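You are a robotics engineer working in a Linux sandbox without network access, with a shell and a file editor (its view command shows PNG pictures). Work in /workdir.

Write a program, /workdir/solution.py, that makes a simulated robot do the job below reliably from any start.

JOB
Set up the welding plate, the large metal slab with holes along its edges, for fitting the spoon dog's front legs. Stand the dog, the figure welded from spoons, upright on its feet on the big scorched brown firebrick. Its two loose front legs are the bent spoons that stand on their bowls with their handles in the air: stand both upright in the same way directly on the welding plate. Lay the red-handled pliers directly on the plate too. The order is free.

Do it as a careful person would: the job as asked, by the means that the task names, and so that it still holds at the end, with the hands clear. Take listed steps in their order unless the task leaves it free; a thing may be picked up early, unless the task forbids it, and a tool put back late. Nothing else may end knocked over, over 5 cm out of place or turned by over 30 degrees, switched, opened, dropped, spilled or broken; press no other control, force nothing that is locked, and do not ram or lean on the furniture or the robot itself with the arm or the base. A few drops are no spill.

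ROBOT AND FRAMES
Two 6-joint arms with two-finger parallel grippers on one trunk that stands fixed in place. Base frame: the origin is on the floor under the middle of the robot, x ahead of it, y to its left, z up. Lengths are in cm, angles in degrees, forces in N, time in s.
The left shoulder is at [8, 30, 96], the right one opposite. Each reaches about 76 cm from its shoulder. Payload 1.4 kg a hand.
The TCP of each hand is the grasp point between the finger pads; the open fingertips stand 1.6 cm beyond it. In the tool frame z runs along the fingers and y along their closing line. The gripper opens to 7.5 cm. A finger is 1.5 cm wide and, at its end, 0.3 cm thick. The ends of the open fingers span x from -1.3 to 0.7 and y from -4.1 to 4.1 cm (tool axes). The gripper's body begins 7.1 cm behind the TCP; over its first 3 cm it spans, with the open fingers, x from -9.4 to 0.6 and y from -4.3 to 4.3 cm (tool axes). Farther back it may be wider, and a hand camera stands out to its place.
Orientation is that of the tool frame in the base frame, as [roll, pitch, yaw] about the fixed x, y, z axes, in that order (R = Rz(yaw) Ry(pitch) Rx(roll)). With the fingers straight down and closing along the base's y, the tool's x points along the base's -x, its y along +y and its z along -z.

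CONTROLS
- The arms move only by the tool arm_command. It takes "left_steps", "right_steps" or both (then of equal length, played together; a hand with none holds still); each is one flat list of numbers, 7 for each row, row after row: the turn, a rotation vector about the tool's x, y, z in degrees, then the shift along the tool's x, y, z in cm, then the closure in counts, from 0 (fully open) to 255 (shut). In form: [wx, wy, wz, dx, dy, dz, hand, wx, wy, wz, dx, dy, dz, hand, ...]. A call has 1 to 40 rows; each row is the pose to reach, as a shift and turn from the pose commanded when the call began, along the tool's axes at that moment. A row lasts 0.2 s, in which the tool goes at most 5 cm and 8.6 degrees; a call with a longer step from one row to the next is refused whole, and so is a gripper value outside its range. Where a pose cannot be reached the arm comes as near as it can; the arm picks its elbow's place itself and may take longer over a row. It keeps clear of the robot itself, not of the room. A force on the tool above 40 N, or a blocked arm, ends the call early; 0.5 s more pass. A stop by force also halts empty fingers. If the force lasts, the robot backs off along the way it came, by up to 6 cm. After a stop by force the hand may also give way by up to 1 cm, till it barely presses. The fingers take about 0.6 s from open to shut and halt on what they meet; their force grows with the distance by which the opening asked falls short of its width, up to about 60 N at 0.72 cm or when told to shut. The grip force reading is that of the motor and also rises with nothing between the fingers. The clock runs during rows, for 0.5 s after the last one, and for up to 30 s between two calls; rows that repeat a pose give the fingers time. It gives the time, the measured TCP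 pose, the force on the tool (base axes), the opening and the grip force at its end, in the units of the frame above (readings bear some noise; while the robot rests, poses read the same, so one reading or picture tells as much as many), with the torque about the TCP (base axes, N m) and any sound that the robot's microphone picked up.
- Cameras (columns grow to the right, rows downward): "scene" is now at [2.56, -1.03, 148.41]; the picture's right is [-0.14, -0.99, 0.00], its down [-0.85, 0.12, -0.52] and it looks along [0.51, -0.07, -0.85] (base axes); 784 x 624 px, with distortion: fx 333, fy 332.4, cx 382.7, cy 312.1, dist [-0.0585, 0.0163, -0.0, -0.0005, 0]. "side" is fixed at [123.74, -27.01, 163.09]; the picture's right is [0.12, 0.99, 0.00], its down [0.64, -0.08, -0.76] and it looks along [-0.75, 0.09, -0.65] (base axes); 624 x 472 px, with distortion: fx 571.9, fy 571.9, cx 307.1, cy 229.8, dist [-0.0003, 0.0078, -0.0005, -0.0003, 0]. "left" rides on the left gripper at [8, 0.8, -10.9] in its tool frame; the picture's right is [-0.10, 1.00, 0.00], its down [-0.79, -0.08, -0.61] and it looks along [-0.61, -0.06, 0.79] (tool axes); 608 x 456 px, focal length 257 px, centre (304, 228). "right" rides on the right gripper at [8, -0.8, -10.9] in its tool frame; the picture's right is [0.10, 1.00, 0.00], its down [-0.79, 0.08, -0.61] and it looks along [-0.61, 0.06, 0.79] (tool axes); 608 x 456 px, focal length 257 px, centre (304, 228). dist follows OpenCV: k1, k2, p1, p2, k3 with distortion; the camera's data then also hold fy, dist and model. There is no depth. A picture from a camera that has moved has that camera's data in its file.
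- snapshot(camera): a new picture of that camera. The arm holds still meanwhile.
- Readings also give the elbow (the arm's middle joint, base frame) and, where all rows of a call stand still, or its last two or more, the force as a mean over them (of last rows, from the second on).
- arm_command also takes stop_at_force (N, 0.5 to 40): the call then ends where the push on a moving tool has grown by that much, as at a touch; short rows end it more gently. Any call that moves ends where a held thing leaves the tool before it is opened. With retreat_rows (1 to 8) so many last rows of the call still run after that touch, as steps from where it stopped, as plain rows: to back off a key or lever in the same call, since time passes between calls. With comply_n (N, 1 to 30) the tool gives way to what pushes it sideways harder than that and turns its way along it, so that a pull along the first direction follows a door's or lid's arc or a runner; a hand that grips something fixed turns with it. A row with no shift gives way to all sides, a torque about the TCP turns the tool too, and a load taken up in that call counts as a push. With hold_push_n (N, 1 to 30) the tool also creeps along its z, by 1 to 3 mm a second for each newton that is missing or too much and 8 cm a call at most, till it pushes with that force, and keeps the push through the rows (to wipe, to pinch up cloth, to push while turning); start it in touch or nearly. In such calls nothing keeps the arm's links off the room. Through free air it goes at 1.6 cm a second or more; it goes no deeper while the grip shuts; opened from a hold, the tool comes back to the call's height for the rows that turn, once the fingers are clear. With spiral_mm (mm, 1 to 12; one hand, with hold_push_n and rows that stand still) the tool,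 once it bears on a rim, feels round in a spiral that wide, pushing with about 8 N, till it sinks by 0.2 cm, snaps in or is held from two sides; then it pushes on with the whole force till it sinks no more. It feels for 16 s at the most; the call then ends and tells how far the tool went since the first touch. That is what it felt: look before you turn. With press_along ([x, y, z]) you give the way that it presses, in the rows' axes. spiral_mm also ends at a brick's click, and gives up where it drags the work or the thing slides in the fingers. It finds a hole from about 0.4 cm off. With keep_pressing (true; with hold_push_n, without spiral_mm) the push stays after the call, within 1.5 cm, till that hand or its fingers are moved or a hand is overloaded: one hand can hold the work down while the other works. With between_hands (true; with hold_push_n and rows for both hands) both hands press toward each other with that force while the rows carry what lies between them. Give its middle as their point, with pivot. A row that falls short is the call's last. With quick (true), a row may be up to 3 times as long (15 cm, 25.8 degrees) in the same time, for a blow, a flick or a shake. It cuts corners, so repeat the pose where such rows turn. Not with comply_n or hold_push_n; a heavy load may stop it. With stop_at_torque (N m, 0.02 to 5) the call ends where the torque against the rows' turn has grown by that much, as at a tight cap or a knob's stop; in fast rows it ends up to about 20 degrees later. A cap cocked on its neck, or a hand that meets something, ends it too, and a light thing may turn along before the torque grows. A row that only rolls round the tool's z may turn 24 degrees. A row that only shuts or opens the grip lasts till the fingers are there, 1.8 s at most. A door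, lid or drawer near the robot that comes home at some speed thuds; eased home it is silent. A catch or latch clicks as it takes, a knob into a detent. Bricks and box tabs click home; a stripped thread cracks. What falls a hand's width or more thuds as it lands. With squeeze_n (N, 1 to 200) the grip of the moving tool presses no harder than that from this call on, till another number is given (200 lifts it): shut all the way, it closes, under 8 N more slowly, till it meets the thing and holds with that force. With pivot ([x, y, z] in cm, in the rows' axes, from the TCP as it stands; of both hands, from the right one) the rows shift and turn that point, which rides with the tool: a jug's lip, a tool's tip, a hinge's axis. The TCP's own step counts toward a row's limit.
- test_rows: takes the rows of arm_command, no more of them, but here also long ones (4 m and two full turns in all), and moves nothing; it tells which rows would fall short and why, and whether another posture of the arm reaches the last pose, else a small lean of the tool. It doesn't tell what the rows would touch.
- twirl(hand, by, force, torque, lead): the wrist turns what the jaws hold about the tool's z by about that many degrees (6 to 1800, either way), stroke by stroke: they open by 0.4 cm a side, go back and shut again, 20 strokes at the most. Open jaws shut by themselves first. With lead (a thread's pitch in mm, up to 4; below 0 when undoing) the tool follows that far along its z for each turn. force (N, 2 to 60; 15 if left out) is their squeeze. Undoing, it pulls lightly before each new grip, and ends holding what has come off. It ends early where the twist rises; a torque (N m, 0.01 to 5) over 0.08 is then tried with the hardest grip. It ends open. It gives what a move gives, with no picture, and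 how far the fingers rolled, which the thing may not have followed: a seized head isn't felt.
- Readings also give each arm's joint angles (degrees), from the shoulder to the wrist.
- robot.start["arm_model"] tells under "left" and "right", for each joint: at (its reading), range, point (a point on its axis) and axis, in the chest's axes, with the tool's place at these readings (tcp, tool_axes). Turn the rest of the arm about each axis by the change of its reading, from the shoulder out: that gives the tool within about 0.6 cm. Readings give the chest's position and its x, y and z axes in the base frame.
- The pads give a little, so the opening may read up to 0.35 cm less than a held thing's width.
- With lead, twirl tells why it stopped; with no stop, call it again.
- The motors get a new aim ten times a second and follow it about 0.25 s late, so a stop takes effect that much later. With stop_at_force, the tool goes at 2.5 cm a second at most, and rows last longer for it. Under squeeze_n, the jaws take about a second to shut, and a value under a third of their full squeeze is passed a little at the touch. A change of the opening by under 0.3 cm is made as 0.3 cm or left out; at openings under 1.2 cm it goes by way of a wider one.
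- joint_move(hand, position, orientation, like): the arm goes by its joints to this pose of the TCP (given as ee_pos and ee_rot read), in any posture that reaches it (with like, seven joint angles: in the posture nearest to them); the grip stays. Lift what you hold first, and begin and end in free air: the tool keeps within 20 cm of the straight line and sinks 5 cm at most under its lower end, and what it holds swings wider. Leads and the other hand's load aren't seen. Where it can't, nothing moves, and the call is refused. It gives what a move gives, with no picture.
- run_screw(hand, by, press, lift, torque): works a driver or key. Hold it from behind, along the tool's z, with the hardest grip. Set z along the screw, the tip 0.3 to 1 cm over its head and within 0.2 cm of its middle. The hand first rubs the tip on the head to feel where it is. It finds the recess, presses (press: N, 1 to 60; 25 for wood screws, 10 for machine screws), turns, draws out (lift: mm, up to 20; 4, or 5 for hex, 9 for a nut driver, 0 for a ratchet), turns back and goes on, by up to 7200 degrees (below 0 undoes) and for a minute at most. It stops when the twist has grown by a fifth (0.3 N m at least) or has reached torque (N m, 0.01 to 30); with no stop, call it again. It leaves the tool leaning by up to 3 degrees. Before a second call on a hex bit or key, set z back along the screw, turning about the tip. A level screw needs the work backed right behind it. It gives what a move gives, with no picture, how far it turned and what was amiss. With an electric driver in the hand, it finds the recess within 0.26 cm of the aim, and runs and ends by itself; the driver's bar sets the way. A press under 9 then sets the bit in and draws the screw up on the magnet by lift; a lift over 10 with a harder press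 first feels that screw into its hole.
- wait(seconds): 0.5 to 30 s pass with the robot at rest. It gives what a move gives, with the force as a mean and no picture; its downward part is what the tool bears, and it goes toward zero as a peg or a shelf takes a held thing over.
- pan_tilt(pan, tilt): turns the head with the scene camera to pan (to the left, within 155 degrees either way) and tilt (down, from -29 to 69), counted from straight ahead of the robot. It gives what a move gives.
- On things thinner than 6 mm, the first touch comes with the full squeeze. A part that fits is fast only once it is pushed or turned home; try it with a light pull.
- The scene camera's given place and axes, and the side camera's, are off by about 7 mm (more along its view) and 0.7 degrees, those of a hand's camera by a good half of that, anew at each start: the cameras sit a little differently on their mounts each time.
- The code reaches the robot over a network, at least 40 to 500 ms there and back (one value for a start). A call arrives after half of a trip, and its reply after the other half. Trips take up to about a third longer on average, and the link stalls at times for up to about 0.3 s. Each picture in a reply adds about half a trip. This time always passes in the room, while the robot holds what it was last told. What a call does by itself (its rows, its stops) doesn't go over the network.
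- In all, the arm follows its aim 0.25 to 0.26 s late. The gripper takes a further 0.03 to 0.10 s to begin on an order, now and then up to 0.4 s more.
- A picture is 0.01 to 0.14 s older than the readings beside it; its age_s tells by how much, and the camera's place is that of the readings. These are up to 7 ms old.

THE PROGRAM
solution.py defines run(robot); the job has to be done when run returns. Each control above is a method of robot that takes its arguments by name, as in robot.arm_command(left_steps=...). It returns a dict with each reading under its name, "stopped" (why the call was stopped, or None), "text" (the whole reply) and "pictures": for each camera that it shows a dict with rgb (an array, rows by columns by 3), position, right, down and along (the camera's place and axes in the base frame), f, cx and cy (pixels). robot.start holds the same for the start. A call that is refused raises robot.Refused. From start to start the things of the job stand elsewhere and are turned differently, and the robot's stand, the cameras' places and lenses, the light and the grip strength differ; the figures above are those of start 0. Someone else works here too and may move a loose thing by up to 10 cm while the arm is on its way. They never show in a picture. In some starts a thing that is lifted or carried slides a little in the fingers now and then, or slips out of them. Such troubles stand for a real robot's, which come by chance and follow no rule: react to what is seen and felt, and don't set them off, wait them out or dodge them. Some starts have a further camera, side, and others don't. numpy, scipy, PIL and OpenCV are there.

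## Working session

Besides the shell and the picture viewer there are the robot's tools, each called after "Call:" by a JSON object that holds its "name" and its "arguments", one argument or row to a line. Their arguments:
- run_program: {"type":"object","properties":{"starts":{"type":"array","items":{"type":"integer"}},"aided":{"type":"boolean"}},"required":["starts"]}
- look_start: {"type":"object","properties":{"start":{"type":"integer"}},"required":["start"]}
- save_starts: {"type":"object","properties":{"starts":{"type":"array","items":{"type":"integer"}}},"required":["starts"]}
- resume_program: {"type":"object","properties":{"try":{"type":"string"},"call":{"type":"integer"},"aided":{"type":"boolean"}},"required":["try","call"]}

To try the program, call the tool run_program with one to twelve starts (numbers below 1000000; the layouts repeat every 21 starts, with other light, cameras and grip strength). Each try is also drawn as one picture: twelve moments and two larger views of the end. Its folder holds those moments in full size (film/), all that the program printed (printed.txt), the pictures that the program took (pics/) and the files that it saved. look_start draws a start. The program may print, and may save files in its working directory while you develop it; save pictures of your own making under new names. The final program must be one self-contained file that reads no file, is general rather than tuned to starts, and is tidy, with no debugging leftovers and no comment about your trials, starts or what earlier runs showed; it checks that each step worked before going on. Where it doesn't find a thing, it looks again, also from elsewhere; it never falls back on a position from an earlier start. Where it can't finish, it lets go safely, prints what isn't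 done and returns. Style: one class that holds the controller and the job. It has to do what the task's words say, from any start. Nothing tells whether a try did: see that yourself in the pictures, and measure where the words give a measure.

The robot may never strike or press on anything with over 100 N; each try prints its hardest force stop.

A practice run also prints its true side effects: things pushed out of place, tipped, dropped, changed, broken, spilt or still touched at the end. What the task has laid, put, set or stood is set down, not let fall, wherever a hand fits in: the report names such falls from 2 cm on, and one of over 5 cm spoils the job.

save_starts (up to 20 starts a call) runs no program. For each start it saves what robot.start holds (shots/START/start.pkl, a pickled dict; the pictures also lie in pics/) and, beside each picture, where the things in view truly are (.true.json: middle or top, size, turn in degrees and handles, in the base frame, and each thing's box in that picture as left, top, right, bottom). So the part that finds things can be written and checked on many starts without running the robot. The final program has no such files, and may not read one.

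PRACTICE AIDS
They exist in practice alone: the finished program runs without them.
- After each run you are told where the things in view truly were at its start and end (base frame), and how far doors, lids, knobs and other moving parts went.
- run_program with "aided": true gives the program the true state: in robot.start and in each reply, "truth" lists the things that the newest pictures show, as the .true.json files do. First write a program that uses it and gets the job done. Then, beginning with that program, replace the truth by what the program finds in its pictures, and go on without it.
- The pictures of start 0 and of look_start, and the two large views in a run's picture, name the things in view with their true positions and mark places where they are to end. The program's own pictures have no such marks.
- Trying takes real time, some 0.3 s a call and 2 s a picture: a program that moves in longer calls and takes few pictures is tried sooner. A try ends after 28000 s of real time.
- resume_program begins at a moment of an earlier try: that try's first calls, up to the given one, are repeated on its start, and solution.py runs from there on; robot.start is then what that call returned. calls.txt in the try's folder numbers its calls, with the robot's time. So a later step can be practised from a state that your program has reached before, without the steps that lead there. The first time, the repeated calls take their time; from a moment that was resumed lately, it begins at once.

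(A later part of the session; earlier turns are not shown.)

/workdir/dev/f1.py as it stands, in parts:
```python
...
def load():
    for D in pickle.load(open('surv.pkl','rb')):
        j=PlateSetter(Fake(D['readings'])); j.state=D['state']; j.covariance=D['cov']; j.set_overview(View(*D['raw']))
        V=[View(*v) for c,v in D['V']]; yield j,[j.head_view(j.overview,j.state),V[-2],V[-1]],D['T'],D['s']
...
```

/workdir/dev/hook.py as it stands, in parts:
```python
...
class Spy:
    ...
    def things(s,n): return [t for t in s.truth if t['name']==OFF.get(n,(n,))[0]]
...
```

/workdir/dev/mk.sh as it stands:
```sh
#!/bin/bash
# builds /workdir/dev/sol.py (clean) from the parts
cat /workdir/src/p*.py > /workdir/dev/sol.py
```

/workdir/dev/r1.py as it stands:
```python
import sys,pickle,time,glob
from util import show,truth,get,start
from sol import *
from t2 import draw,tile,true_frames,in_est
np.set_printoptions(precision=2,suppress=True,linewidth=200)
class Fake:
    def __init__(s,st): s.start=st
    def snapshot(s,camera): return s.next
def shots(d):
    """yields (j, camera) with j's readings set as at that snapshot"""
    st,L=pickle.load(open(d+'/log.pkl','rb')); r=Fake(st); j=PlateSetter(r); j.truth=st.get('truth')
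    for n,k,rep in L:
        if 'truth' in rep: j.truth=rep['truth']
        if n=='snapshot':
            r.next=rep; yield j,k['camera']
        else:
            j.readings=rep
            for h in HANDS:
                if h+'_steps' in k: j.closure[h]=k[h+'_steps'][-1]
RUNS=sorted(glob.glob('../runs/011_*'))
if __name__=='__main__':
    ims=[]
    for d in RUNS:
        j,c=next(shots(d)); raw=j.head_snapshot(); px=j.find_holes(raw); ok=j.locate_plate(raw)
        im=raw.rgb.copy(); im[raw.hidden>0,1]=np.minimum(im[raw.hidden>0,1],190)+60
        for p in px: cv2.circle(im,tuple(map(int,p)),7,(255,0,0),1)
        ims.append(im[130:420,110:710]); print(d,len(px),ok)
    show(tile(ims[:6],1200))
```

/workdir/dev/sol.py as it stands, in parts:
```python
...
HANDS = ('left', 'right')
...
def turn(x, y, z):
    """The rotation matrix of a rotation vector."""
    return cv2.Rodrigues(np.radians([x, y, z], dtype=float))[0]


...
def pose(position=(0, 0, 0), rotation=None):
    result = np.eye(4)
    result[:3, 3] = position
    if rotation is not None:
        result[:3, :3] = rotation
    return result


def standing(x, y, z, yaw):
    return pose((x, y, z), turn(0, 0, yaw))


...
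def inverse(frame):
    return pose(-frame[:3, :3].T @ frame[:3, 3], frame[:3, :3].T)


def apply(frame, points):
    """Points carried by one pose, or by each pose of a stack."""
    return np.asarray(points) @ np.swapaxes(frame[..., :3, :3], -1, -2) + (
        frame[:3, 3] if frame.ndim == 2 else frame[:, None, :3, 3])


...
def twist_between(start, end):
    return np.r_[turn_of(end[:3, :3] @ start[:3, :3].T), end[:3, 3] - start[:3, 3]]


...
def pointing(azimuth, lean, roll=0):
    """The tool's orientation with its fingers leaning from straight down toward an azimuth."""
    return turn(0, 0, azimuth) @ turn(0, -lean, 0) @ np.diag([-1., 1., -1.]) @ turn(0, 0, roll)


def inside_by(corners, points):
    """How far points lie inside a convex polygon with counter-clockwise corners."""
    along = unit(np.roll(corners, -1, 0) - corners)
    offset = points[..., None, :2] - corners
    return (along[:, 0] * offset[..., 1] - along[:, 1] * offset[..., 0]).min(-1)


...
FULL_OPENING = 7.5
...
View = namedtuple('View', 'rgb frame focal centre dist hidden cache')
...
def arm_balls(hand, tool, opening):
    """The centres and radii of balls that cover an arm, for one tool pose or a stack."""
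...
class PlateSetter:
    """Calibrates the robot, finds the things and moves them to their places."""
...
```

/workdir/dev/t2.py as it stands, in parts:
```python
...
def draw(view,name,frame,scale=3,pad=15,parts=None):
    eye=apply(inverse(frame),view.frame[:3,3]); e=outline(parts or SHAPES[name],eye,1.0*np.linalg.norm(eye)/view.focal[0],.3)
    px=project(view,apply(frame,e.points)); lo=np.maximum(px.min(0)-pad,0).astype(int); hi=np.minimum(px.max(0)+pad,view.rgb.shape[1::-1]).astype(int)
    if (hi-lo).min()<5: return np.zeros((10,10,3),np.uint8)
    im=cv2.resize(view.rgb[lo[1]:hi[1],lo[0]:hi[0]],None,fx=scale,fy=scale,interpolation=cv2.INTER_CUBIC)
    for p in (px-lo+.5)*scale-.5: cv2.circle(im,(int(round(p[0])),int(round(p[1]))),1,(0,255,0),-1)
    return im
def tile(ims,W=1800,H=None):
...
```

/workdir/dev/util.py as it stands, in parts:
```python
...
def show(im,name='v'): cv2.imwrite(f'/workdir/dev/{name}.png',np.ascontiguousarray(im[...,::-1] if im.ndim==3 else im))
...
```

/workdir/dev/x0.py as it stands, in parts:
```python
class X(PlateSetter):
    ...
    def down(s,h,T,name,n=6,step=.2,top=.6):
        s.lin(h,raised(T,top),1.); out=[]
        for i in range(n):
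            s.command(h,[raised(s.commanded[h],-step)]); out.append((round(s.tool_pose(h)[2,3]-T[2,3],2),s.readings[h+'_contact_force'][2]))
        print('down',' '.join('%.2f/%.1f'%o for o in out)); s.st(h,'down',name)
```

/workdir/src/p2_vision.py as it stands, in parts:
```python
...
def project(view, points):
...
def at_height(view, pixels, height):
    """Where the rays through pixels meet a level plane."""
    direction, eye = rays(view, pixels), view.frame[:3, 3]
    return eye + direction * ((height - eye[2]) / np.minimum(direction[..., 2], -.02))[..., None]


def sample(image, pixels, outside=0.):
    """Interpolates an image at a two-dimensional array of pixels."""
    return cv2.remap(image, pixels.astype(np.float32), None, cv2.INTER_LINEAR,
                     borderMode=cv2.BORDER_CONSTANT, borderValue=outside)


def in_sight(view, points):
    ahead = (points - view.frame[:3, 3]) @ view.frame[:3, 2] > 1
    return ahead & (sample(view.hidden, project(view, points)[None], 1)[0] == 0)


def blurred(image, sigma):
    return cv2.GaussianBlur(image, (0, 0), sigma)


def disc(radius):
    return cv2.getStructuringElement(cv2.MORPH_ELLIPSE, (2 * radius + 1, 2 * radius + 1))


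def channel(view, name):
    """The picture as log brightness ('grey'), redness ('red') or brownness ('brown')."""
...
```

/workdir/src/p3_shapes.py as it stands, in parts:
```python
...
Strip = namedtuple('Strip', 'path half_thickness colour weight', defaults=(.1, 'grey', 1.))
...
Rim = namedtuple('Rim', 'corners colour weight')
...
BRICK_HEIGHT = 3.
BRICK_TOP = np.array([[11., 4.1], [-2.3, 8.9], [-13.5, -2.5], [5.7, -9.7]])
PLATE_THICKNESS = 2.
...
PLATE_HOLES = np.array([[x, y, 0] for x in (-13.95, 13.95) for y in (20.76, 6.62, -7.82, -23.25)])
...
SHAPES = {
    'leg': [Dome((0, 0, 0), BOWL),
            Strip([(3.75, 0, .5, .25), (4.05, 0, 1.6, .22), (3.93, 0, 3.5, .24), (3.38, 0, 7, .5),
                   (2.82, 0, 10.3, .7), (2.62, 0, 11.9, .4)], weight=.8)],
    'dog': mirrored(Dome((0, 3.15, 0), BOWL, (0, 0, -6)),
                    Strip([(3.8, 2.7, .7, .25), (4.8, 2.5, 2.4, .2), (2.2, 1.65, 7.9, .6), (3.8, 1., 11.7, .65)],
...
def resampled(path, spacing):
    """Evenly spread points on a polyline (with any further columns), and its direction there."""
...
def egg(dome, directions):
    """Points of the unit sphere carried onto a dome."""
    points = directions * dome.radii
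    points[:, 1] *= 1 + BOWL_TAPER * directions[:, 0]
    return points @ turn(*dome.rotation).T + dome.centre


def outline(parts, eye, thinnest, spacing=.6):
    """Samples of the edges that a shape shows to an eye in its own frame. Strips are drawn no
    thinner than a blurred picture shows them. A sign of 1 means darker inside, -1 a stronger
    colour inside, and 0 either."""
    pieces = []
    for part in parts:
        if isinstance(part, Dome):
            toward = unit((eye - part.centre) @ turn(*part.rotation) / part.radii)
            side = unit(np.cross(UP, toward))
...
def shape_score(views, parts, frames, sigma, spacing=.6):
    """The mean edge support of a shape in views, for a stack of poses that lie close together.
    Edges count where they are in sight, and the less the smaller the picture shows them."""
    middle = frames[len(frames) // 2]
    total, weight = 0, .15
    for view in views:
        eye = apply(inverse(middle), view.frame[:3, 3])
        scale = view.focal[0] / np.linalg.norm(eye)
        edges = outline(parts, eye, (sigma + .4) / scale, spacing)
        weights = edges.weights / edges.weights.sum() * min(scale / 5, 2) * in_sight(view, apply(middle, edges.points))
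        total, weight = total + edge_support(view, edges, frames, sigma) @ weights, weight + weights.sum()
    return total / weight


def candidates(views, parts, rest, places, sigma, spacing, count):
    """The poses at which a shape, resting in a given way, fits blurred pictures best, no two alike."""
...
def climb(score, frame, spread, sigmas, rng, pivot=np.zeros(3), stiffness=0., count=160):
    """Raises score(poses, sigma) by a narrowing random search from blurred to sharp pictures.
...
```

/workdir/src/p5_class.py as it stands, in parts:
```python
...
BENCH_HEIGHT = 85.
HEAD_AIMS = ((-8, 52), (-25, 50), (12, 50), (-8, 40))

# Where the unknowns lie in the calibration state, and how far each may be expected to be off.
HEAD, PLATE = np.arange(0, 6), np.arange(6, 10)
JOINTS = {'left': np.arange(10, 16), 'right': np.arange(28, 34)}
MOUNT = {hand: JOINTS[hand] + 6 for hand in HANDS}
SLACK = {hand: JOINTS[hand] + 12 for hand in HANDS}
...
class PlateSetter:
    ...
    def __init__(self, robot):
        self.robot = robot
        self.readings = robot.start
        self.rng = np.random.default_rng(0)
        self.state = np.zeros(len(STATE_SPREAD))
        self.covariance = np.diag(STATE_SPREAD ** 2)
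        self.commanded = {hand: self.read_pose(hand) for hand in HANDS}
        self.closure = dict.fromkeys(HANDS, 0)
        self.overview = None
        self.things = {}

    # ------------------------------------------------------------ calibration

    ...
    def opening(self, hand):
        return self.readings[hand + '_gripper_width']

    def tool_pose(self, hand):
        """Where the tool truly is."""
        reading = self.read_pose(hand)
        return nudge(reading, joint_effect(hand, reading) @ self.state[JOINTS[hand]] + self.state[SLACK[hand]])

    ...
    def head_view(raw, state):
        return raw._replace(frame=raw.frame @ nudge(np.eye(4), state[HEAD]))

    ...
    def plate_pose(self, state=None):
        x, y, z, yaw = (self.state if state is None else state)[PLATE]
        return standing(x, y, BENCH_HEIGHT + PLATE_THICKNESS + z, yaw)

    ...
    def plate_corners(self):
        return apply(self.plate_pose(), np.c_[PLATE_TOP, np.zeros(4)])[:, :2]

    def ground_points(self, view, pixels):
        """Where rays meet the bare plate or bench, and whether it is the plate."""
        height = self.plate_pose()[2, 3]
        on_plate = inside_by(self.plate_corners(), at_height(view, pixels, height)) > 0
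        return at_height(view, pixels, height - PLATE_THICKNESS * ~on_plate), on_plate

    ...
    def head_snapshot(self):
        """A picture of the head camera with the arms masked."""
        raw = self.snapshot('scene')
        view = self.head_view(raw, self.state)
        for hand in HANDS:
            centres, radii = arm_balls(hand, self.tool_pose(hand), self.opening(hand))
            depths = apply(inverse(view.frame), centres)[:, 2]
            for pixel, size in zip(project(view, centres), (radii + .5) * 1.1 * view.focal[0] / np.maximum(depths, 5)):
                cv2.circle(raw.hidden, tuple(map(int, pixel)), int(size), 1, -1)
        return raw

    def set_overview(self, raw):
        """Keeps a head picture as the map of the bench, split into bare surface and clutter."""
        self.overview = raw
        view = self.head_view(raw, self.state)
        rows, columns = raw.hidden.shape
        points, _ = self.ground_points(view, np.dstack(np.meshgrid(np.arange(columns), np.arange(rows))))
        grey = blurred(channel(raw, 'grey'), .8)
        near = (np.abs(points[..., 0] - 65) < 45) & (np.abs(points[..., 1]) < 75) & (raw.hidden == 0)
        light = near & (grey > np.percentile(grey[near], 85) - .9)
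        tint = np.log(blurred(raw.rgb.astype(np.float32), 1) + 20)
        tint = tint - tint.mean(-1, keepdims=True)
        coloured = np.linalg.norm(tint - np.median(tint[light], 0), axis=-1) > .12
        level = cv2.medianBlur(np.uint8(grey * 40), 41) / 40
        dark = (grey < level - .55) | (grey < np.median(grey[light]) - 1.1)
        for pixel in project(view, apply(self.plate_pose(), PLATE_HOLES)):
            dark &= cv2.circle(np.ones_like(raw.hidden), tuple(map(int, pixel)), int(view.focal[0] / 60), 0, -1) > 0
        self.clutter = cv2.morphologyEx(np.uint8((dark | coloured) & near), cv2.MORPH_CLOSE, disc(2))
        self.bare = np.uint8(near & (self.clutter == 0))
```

```bash
cd /workdir
python3 - <<'E'
p='src/p3_shapes.py'; t=open(p).read()
t=t.replace('''def outline(parts''','''def body(parts):
    """Balls (x, y, z, radius) that cover a shape."""
    balls = []
    angle = np.radians(np.arange(0, 360, 22.5))
    ring = np.c_[np.cos(angle), np.sin(angle), 0 * angle]
    for part in parts:
        if isinstance(part, Dome):
            points = egg(part, np.vstack([.9 * ring, .45 * ring[::2]]))
            balls.append(np.c_[points, np.full(len(points), .3 + .4 * part.closed)])
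        elif isinstance(part, Strip):
            spine, _ = resampled(part.path, .9)
            balls.append(np.c_[spine[:, :3], np.maximum(spine[:, 3], .3)])
    return np.vstack(balls)


def outline(parts''')
open(p,'w').write(t)

open('src/p4b_grasps.py','w').write('''# ---------------------------------------------------------------- the things and how to hold them

# frame is the tool's pose on the thing; widths are what the shut fingers may read on it.
Grasp = namedtuple('Grasp', 'frame opening widths cost')
# How a kind of thing is searched for: grid and edge spacing in cm, blur in pixels, the least
# local contrast at its place and the least score that counts as found.
Search = namedtuple('Search', 'grid spacing sigma contrast score')

SEARCHES = {'brick': Search(1.3, 1.5, 2.5, 0., .22), 'dog': Search(.8, 1.8, 1.8, .15, .18),
            'pliers': Search(.8, 1.3, 1.8, .13, .3), 'leg': Search(.5, 1., 1.3, .15, .19)}
KINDS = {'brick': 'brick', 'dog': 'dog', 'pliers': 'pliers', 'first leg': 'leg', 'second leg': 'leg'}
BODIES = {kind: body(SHAPES[kind]) for kind in ('dog', 'pliers', 'leg')}
STANDOFF = 6.


def leg_grasps():
    """The top of the handle, by its faces or by its edges."""
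    for side, lean in itertools.product((0, 90, 180, 270), (15, 25, 35, 45, 55)):
        slant, widths = (-9.6, (.03, .6)) if side % 180 else (0, (.7, 1.7))
        yield Grasp(pose((2.85, 0, 10.1), turn(0, slant, 0) @ pointing(side, lean)) @ pose((0, 0, .3)),
                    3.8, widths, abs(lean - 35) / 100)


def dog_grasps():
    """The faces of the tail; held by the tail's edges, the dog would swing head down."""
    for side, lean in itertools.product((90, 270), (30, 40, 48, 55, 62)):
        yield Grasp(pose((6.5, 0, 16.2), turn(0, 7, 0) @ pointing(side, lean)) @ pose((0, 0, 1)),
                    4., (.03, .6), abs(lean - 50) / 100)


def pliers_grasps():
    """Across both handles with the fingertips on the ground; skewed and rolled for more reach."""
    for side, lean, (skew, roll) in itertools.product((0, 180), (15, 30, 42), ((0, 0), (12, 0), (22, 0), (24, 5))):
        for sign in (1, -1) if skew else (1,):
            rotation = turn(0, 0, side + sign * skew) @ turn(sign * roll, 0, 0) @ pointing(0, lean)
            tips = np.array([(.65, y, 1.6) for y in (-2.6, 2.6)]) @ rotation.T
            yield Grasp(pose((-.3, 0, -tips[:, 2].min()), rotation), FULL_OPENING, (3.8, 6.2), skew / 20 + roll / 5)


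GRASPS = {'leg': list(leg_grasps()), 'dog': list(dog_grasps()), 'pliers': list(pliers_grasps())}


''')

p='src/p5_class.py'; t=open(p).read()
a=t.index('    def set_overview')
t=t[:a]+'''    def surface_masks(self, view):
        """Splits a picture of the work area into bare surface and clutter, which is dark or coloured."""
        rows, columns = view.hidden.shape
        points, _ = self.ground_points(view, np.dstack(np.meshgrid(np.arange(columns), np.arange(rows))))
        grey = blurred(channel(view, 'grey'), .8)
        near = (np.abs(points[..., 0] - 65) < 45) & (np.abs(points[..., 1]) < 75) & (view.hidden == 0)
        light = near & (grey > np.percentile(grey[near], 85) - .9)
        tint = np.log(blurred(view.rgb.astype(np.float32), 1) + 20)
        tint = tint - tint.mean(-1, keepdims=True)
        coloured = np.linalg.norm(tint - np.median(tint[light], 0), axis=-1) > .12
        level = cv2.medianBlur(np.uint8(grey * 40), 41) / 40
        odd = (np.abs(grey - level) > .55) | (grey < np.median(grey[light]) - 1.1)
        clutter = cv2.morphologyEx(np.uint8((odd | coloured) & near), cv2.MORPH_CLOSE, disc(2))
        blot(clutter, view, np.c_[apply(self.plate_pose(), PLATE_HOLES), np.full(len(PLATE_HOLES), 1.3)], 0)
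        return np.uint8(near & (clutter == 0)), clutter

    def set_overview(self, raw):
        """Keeps a head picture as the map of the bench, and finds the bench's outline in it."""
        self.overview = raw
        view = self.head_view(raw, self.state)
        self.bare, self.clutter = self.surface_masks(view)
        _, labels, sizes, _ = cv2.connectedComponentsWithStats(cv2.morphologyEx(self.bare, cv2.MORPH_OPEN, disc(5)))
        pixels = np.argwhere(labels == 1 + sizes[1:, cv2.CC_STAT_AREA].argmax())[::7, ::-1]
        hull = cv2.convexHull(np.float32(at_height(view, pixels, self.ground_level())[:, :2]))
        self.bench = cv2.approxPolyDP(hull, 1, True)[:, 0]

'''
t=t.replace('''        for hand in HANDS:
            centres, radii = arm_balls(hand, self.tool_pose(hand), self.opening(hand))
            depths = apply(inverse(view.frame), centres)[:, 2]
            for pixel, size in zip(project(view, centres), (radii + .5) * 1.1 * view.focal[0] / np.maximum(depths, 5)):
                cv2.circle(raw.hidden, tuple(map(int, pixel)), int(size), 1, -1)
''','''        for hand in HANDS:
            centres, radii = arm_balls(hand, self.tool_pose(hand), self.opening(hand))
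            blot(raw.hidden, view, np.c_[centres, 1.1 * radii + .5], 1)
''')
t=t.replace('''    def ground_points(''','''    def ground_level(self):
        return self.plate_pose()[2, 3] - PLATE_THICKNESS

    def ground_points(''')
t=t.replace('''HEAD_AIMS = ((-8, 52), (-25, 50), (12, 50), (-8, 40))
''','''HEAD_AIMS = ((-8, 52), (-25, 50), (12, 50), (-8, 40))
# At rest the hands leave the head's view free, and their cameras see the bench from both sides.
REST = {'left': pose((36, 37, 109), pointing(-25, 32)), 'right': pose((36, -45, 109), pointing(20, 34))}
LOOKOUTS = {'left': (pose((38, 24, 108), pointing(-10, 25)), pose((42, 14, 110), pointing(-45, 30))),
            'right': (pose((38, -32, 110), pointing(0, 30)), pose((40, -16, 111), pointing(35, 33)))}
''')
t=t.replace('''        self.things = {}
''','''        self.things = {}
        self.other_balls = np.zeros((0, 4))
''')
open(p,'w').write(t)

p='src/p2_vision.py'; t=open(p).read()
t=t.replace('''def blurred(image''','''def blot(mask, view, balls, value):
    """Paints balls (x, y, z, radius) into a mask."""
    depths = apply(inverse(view.frame), balls[:, :3])[:, 2]
    for pixel, depth, radius in zip(project(view, balls[:, :3]), depths, balls[:, 3]):
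        if depth > 5:
            cv2.circle(mask, tuple(map(round, pixel)), round(radius * view.focal[0] / depth), value, -1)


def blurred(image''')
open(p,'w').write(t)

open('src/p6_survey.py','w').write('''    # ------------------------------------------------------------ finding the things

    def slabs(self):
        """The outlines and heights of the bench, the plate and the brick."""
        slabs = [(self.bench, self.ground_level()), (self.plate_corners(), self.plate_pose()[2, 3])]
        if 'brick' in self.things:
            top = apply(self.things['brick'], np.c_[BRICK_TOP, [BRICK_HEIGHT] * 4])
            slabs.append((top[:, :2], top[0, 2]))
        return slabs

    def grounded(self, places, kind):
        """Places at the height of what lies beneath them."""
        heights = np.full(len(places), self.ground_level())
        for corners, top in self.slabs()[1:2 if kind == 'brick' else 3]:
            heights[inside_by(corners, places) > 0] = top
        return np.c_[places[:, :2], heights]

    def balls_of(self, name, frame=None):
        balls = BODIES[KINDS[name]]
        return np.c_[apply(self.things[name] if frame is None else frame, balls[:, :3]), balls[:, 3]]

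    def fit(self, kind, views, frame, spread=(0, 0, 6, .6, .6, 0), sigmas=(1.6, 1.), count=60):
        """The score and pose of the best fit near a pose; the spread is in base axes."""
        origin = pose(frame[:3, 3])
        rest = inverse(origin) @ frame
        score, found = climb(lambda frames, sigma: shape_score(views, SHAPES[kind], frames @ rest, sigma),
                             origin, spread, sigmas, self.rng, count=count)
        return score, found @ rest

    def search(self, name, views, around=None):
        """The best fit of a thing near a pose or anywhere in reach, apart from the other things."""
        kind, head = KINDS[name], views[0]
        how = SEARCHES[kind]
        places = np.mgrid[28:78:how.grid, -62:50:how.grid].reshape(2, -1).T
        if around is not None:
            places = places[np.linalg.norm(places - around[:2, 3], axis=1) < 13]
        places = self.grounded(places[inside_by(self.bench, places) > 1.5], kind)
        grey = channel(head, 'grey')
        contrast = np.sqrt(blurred((blurred(grey, .8) - blurred(grey, 5)) ** 2, head.focal[0] / 65))
        places = places[sample(contrast, project(head, places)[None])[0] >= how.contrast]
        taken = [self.balls_of(other)[:, :3] for other in self.things if other not in (name, 'brick')]
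        taken = cKDTree(np.vstack(taken + [np.zeros(3)]))
        places = places[taken.query(places)[0] > 1.5]
        starts = [] if around is None else [around]
        if len(places):
            starts += candidates(views if kind == 'leg' else [head], SHAPES[kind], np.eye(4), places,
                                 how.sigma, how.spacing, 8 if starts else 24)
        fits = [self.fit(kind, views, start) for start in starts]
        fits = [(score, frame) for score, frame in fits if taken.query(frame[:3, 3])[0] > 1.5]
        return max(fits, key=lambda entry: entry[0], default=(0, None))

    def find_things(self, views):
        """Finds each thing anew, first near where it was last known to be."""
        for name, kind in KINDS.items():
            last = self.things.pop(name, None)
            score, frame = (0, None) if last is None else self.search(name, views, last)
            if score < SEARCHES[kind].score:
                score, frame = self.search(name, views)
            self.note('found', name, score, frame)
            if score >= SEARCHES[kind].score:
                self.things[name] = self.fit(kind, views, frame, (0, 0, 1.5, .15, .15, 0), (.9,), 120)[1]

    def map_clutter(self, views):
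        """Fills with balls the space in which no camera rules out some other thing."""
        head, mask = views[0], self.clutter.copy()
        for name in self.things.keys() - {'brick'}:
            blot(mask, head, self.balls_of(name) + [0, 0, 0, .9], 0)
        for number, (corners, top) in enumerate(self.slabs()[1:]):
            rims = np.vstack([np.c_[corners, np.full(4, top - depth)] for depth in (0, PLATE_THICKNESS + number)])
            sides = cv2.fillConvexPoly(np.zeros_like(mask), cv2.convexHull(np.int32(project(head, rims).round())), 1)
            if number == 0:
                cv2.fillConvexPoly(sides, np.int32(project(head, rims[:4]).round()), 0)
            mask[cv2.dilate(sides, disc(3 + 2 * number)) > 0] = 0
        pixels = np.argwhere(cv2.morphologyEx(mask, cv2.MORPH_OPEN, np.ones((2, 2), np.uint8)))[::2, ::-1]
        ground, _ = self.ground_points(head, pixels)
        within = (inside_by(self.bench, ground) > 1) & (ground[:, 0] < 85)
        pixels, ground = pixels[within], ground[within]
        points = np.vstack([at_height(head, pixels, ground[:, 2] + height) for height in np.arange(1.3, 10, .8)])
        for view in views[1:]:
            bare = cv2.erode(self.surface_masks(view)[0], disc(2))
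            points = points[~(in_sight(view, points) & (sample(bare, project(view, points)[None])[0] > 0))]
        points = np.unique(np.round(np.vstack([at_height(head, pixels, ground[:, 2] + .4), points]) * 2), axis=0) / 2
        self.other_balls = np.c_[points, np.full(len(points), .3)]

    def note(self, *what):
        pass

''')
E
dev/mk.sh; cd dev; export OMP_NUM_THREADS=1 OPENBLAS_NUM_THREADS=1; cat > f4.py <<'E'
from f1 import *
ims=[]; W=[]
for j,views,T,s in load():
    t=time.time(); j.find_things(views); t1=time.time(); j.map_clutter(views); t2=time.time()
    err=[min(np.linalg.norm((F-G)[:2,3])+abs(twist_between(F,G)[2])/10 for G in T[KINDS[n]]) for n,F in j.things.items()]
    print(s[-4:],np.array(err),'%.1f %.1f'%(t1-t,t2-t1),len(j.other_balls),j.bench.round().tolist())
    im=np.zeros((60*4,130*4,3),np.uint8)+40; px=lambda p:np.int32(np.c_[(65-p[:,1])*4,(85-p[:,0])*4])
    for c,top in j.slabs(): cv2.polylines(im,[px(c)],True,(255,255,255))
    B=np.vstack([j.other_balls]+[j.balls_of(n) for n in j.things if n!='brick']); B=B[np.argsort(B[:,2])]
    col=cv2.applyColorMap(np.uint8(np.clip((B[:,2]-85)*25,0,255))[None],cv2.COLORMAP_JET)[0,:,::-1]
    for p,c in zip(px(B),col): cv2.circle(im,tuple(map(int,p)),1,tuple(map(int,c)),-1)
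    ims.append(im); W.append((s,j.things,j.other_balls))
pickle.dump(W,open('world.pkl','wb'))
show(tile(ims,1040))
E
python3 f4.py
```

```text
Traceback (most recent call last):
  File "/workdir/dev/f4.py", line 4, in <module>
    t=time.time(); j.find_things(views); t1=time.time(); j.map_clutter(views); t2=time.time()
                                                         ~~~~~~~~~~~~~^^^^^^^
  File "/workdir/dev/sol.py", line 923, in map_clutter
    points = points[~(in_sight(view, points) & (sample(bare, project(view, points)[None])[0] > 0))]
                      ~~~~~~~~^^^^^^^^^^^^^^
  File "/workdir/dev/sol.py", line 230, in in_sight
    return ahead & (sample(view.hidden, project(view, points)[None], 1)[0] == 0)
                    ~~~~~~^^^^^^^^^^^^^^^^^^^^^^^^^^^^^^^^^^^^^^^^^^^^^
  File "/workdir/dev/sol.py", line 224, in sample
    return cv2.remap(image, pixels.astype(np.float32), None, cv2.INTER_LINEAR,
           ~~~~~~~~~^^^^^^^^^^^^^^^^^^^^^^^^^^^^^^^^^^^^^^^^^^^^^^^^^^^^^^^^^^
cv2.error: OpenCV(4.12.0) /io/opencv/modules/imgproc/src/imgwarp.cpp:1713: error: (-215:Assertion failed) dst.cols < SHRT_MAX && dst.rows < SHRT_MAX && src.cols < SHRT_MAX && src.rows < SHRT_MAX in function 'remap'
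```

View /workdir/dev/v.png

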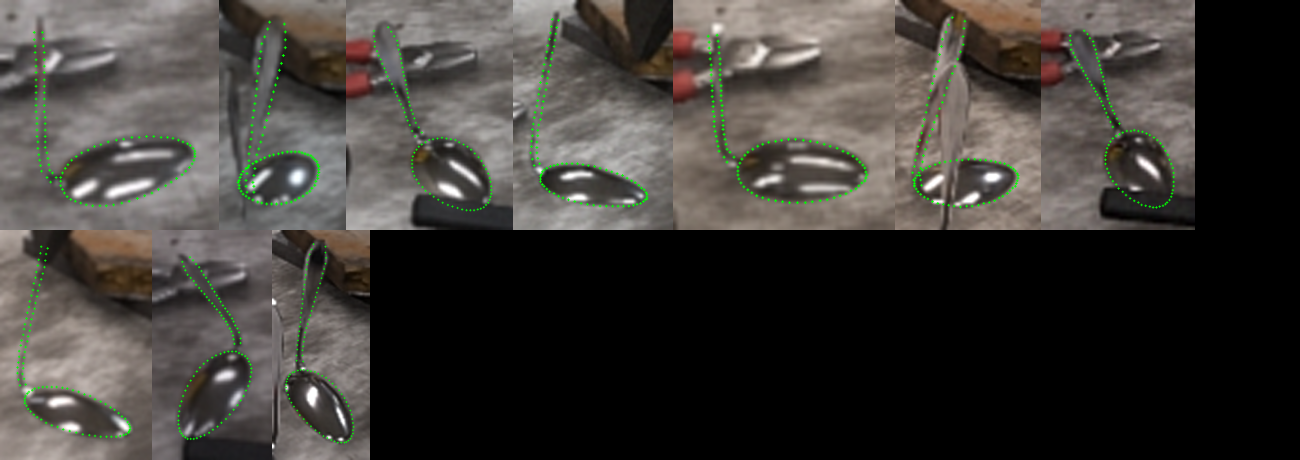

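```bash
cd /workdir; python3 - <<'E'
p='src/p2_vision.py'; t=open(p).read()
a=t.index('def in_sight'); b=t.index('def blot')
t=t[:a]+'''def look_up(view, image, points, outside):
    """The values of an image at the pixels where a view shows points."""
    columns, rows = np.int32(project(view, points).round()).T
    shown = ((points - view.frame[:3, 3]) @ view.frame[:3, 2] > 1) & (
        (rows >= 0) & (rows < image.shape[0]) & (columns >= 0) & (columns < image.shape[1]))
    return np.where(shown, image[rows * shown, columns * shown], outside)


'''+t[b:]
open(p,'w').write(t)
p='src/p3_shapes.py'; t=open(p).read()
t=t.replace('''        weights = edges.weights / edges.weights.sum() * min(scale / 5, 2) * in_sight(view, apply(middle, edges.points))
''','''        in_sight = look_up(view, view.hidden, apply(middle, edges.points), 1) == 0
        weights = edges.weights / edges.weights.sum() * min(scale / 5, 2) * in_sight
''')
open(p,'w').write(t)
p='src/p6_survey.py'; t=open(p).read()
t=t.replace("sample(contrast, project(head, places)[None])[0] >= how.contrast","look_up(head, contrast, places, 0) >= how.contrast")
t=t.replace("points[~(in_sight(view, points) & (sample(bare, project(view, points)[None])[0] > 0))]","points[look_up(view, bare, points, 0) == 0]")
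open(p,'w').write(t)
E
dev/mk.sh; cd dev; export OMP_NUM_THREADS=1 OPENBLAS_NUM_THREADS=1; python3 f4.py
```

```text
art1 [0.07 0.17 0.49 0.42 0.34] 29.1 0.5 18988 [[109.0, -69.0], [110.0, -66.0], [109.0, 11.0], [77.0, 64.0], [50.0, 64.0], [42.0, 60.0], [27.0, -52.0], [35.0, -71.0], [38.0, -75.0], [95.0, -74.0]]
rt11 [0.06 0.12 0.25 0.23 0.36] 29.8 0.5 28518 [[96.0, -74.0], [110.0, -59.0], [110.0, 18.0], [86.0, 69.0], [82.0, 71.0], [51.0, 64.0], [40.0, 59.0], [28.0, -49.0], [39.0, -74.0]]
rt12 [0.26 0.22 0.42 0.43 0.4 ] 32.2 0.4 19443 [[92.0, -74.0], [109.0, -65.0], [110.0, -62.0], [110.0, 15.0], [78.0, 66.0], [50.0, 75.0], [45.0, 70.0], [41.0, 60.0], [26.0, -50.0], [36.0, -75.0]]
rt20 [0.15 0.19 0.43 0.41 0.64] 27.7 0.4 7673 [[107.0, -75.0], [110.0, -69.0], [109.0, 9.0], [75.0, 62.0], [52.0, 72.0], [44.0, 69.0], [39.0, 63.0], [37.0, 55.0], [30.0, -71.0], [34.0, -75.0]]
rt27 [0.15 0.25 0.49 0.52 0.65] 31.6 0.4 17124 [[89.0, -74.0], [110.0, -61.0], [109.0, 19.0], [82.0, 65.0], [53.0, 74.0], [47.0, 74.0], [44.0, 72.0], [43.0, 67.0], [27.0, -51.0], [37.0, -75.0]]
art9 [0.18 0.22 0.43 0.53 0.41] 32.3 0.4 15464 [[107.0, -75.0], [110.0, -73.0], [109.0, 21.0], [76.0, 65.0], [52.0, 75.0], [49.0, 75.0], [37.0, 68.0], [25.0, -47.0], [32.0, -69.0], [38.0, -75.0]]
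```

View /workdir/dev/v.png

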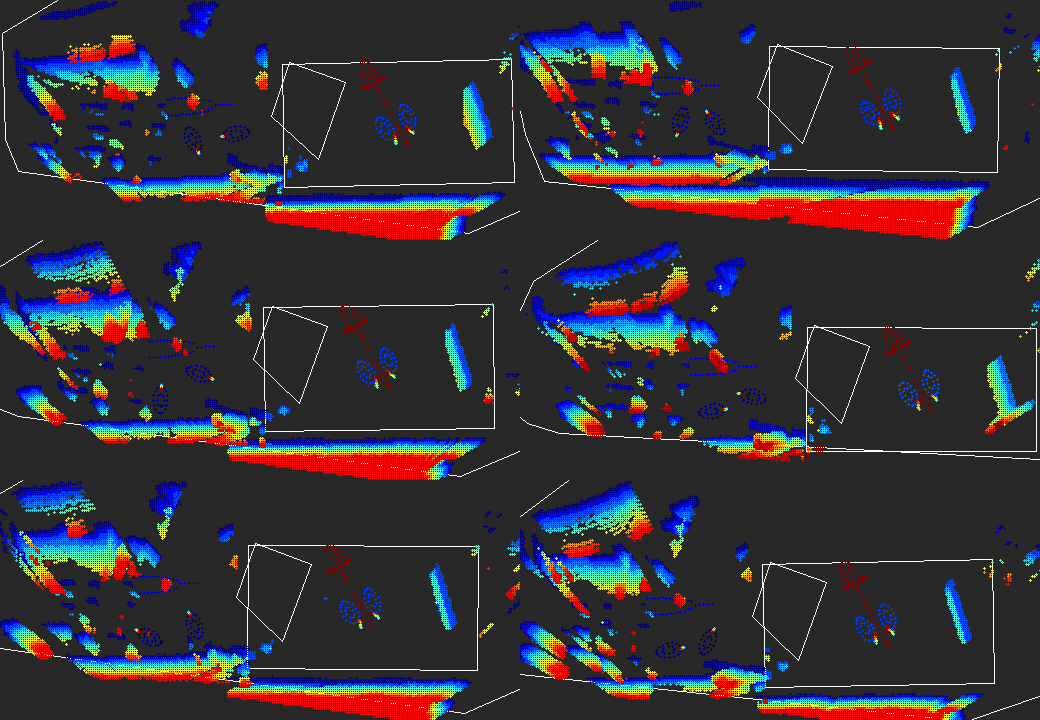

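```bash
cd /workdir/dev; export OMP_NUM_THREADS=1 OPENBLAS_NUM_THREADS=1; cat > f5.py <<'E'
from r1 import *
from scipy.optimize import minimize
DD=pickle.load(open('surv.pkl','rb')); S=[]
for D in DD:
    j=PlateSetter(Fake(D['readings'])); j.state=D['state']; F=j.plate_pose()@standing(-12.5,34.9,-2,-90)
    V=[View(*v) for c,v in D['V']]; S.append((F,[j.head_view(View(*D['raw']),j.state),V[0],V[1],V[3],V[4]]))
def parts(p): return [Strip([(p[0],p[8],p[1],p[4]),(p[2],p[8],p[3],p[4])],p[5],'dark'),Strip([(p[6],p[8],p[7],p[4]),(p[9],p[8],p[10],p[4])],p[5],'dark'),
   *(Rim([(p[2]-.3,p[8]+p[4]*.7,p[3]+.3),(p[2]-.3,p[8]-p[4]*.7,p[3]+.3)][::-1],'dark',2),Rim([(p[9]-.3,p[8]+p[4]*.7,p[10]+.3),(p[9]-.3,p[8]-p[4]*.7,p[10]+.3)][::-1],'dark',2))]
for F,V in S:
    for v in V: v.cache['dark']=-channel(v,'grey')
def sc(p,sg): return np.mean([shape_score(V,parts(p),F[None],sg)[0] for F,V in S])
p=np.array([1.5,4.2,-8,7.5,.9,.6,1,1.5,0,-9,.9]); rng=np.random.default_rng(0)
for sg,st in ((3,.5),(2,.3),(1.2,.15)):
    b=sc(p,sg)
    for i in range(250):
        q=p+rng.normal(size=11)*st*(rng.random(11)<.3); c=sc(q,sg)
        if c>b: b,p=c,q
    print(b,p)
show(tile([draw(v,None,F,2,40,parts(p))[::(1 if i==0 else -1),::(1 if i==0 else -1)] for F,V in S[1:3] for i,v in enumerate(V)],1400,220))
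E
python3 f5.py
```

```text
0.34970964023528506 [ 1.5   3.17 -6.84  7.63  0.92  0.41  0.81  0.91  0.04 -8.39  0.93]
0.42861401224385903 [ 1.38  3.46 -6.37  7.17  0.98 -0.29  0.3   0.79  0.16 -8.27  0.7 ]
0.48758426618046746 [ 0.97  3.63 -6.42  7.17  1.01 -0.45  0.09  0.54  0.28 -8.25  0.63]
```

View /workdir/dev/v.png

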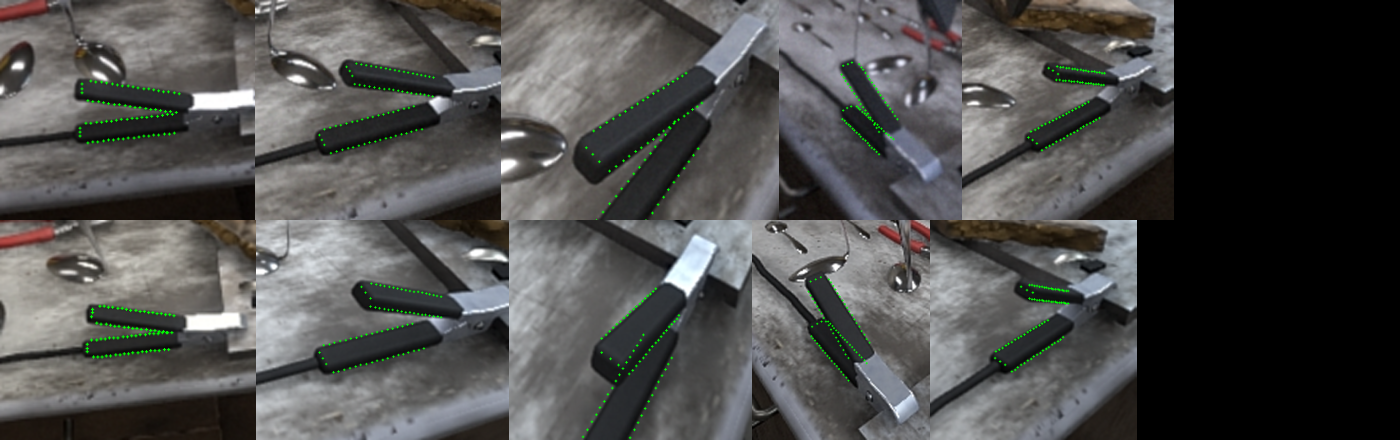

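```bash
cd /workdir; ls; ls src dev; wc -l src/*.py
```

```text
dev
pics
runs
shots
solution.py
src
start0
dev:
a1.py
a2.py
a3.py
a4.py
a5.py
a6.py
base.py
e1.py
e2.py
f1.py
f2.py
f3.py
f4.py
f5.py
hook.py
mk.sh
o0.txt
o1.txt
o2.txt
o4.txt
o8.txt
plate.png
r1.py
sol.py
surv.pkl
t1.py
t2.py
t3.py
t4.py
tab.py
tab.txt
util.py
v.png
v_left.png
v_right.png
v_scene.png
v_side.png
views.pkl
world.pkl
x0.py
x1.py

src:
p1_geometry.py
p2_vision.py
p3_shapes.py
p4_hand.py
p4b_grasps.py
p5_class.py
p6_survey.py
p7_motion.py
  183 src/p1_geometry.py
  132 src/p2_vision.py
  193 src/p3_shapes.py
   29 src/p4_hand.py
   42 src/p4b_grasps.py
  267 src/p5_class.py
   87 src/p6_survey.py
   42 src/p7_motion.py
  975 total
```

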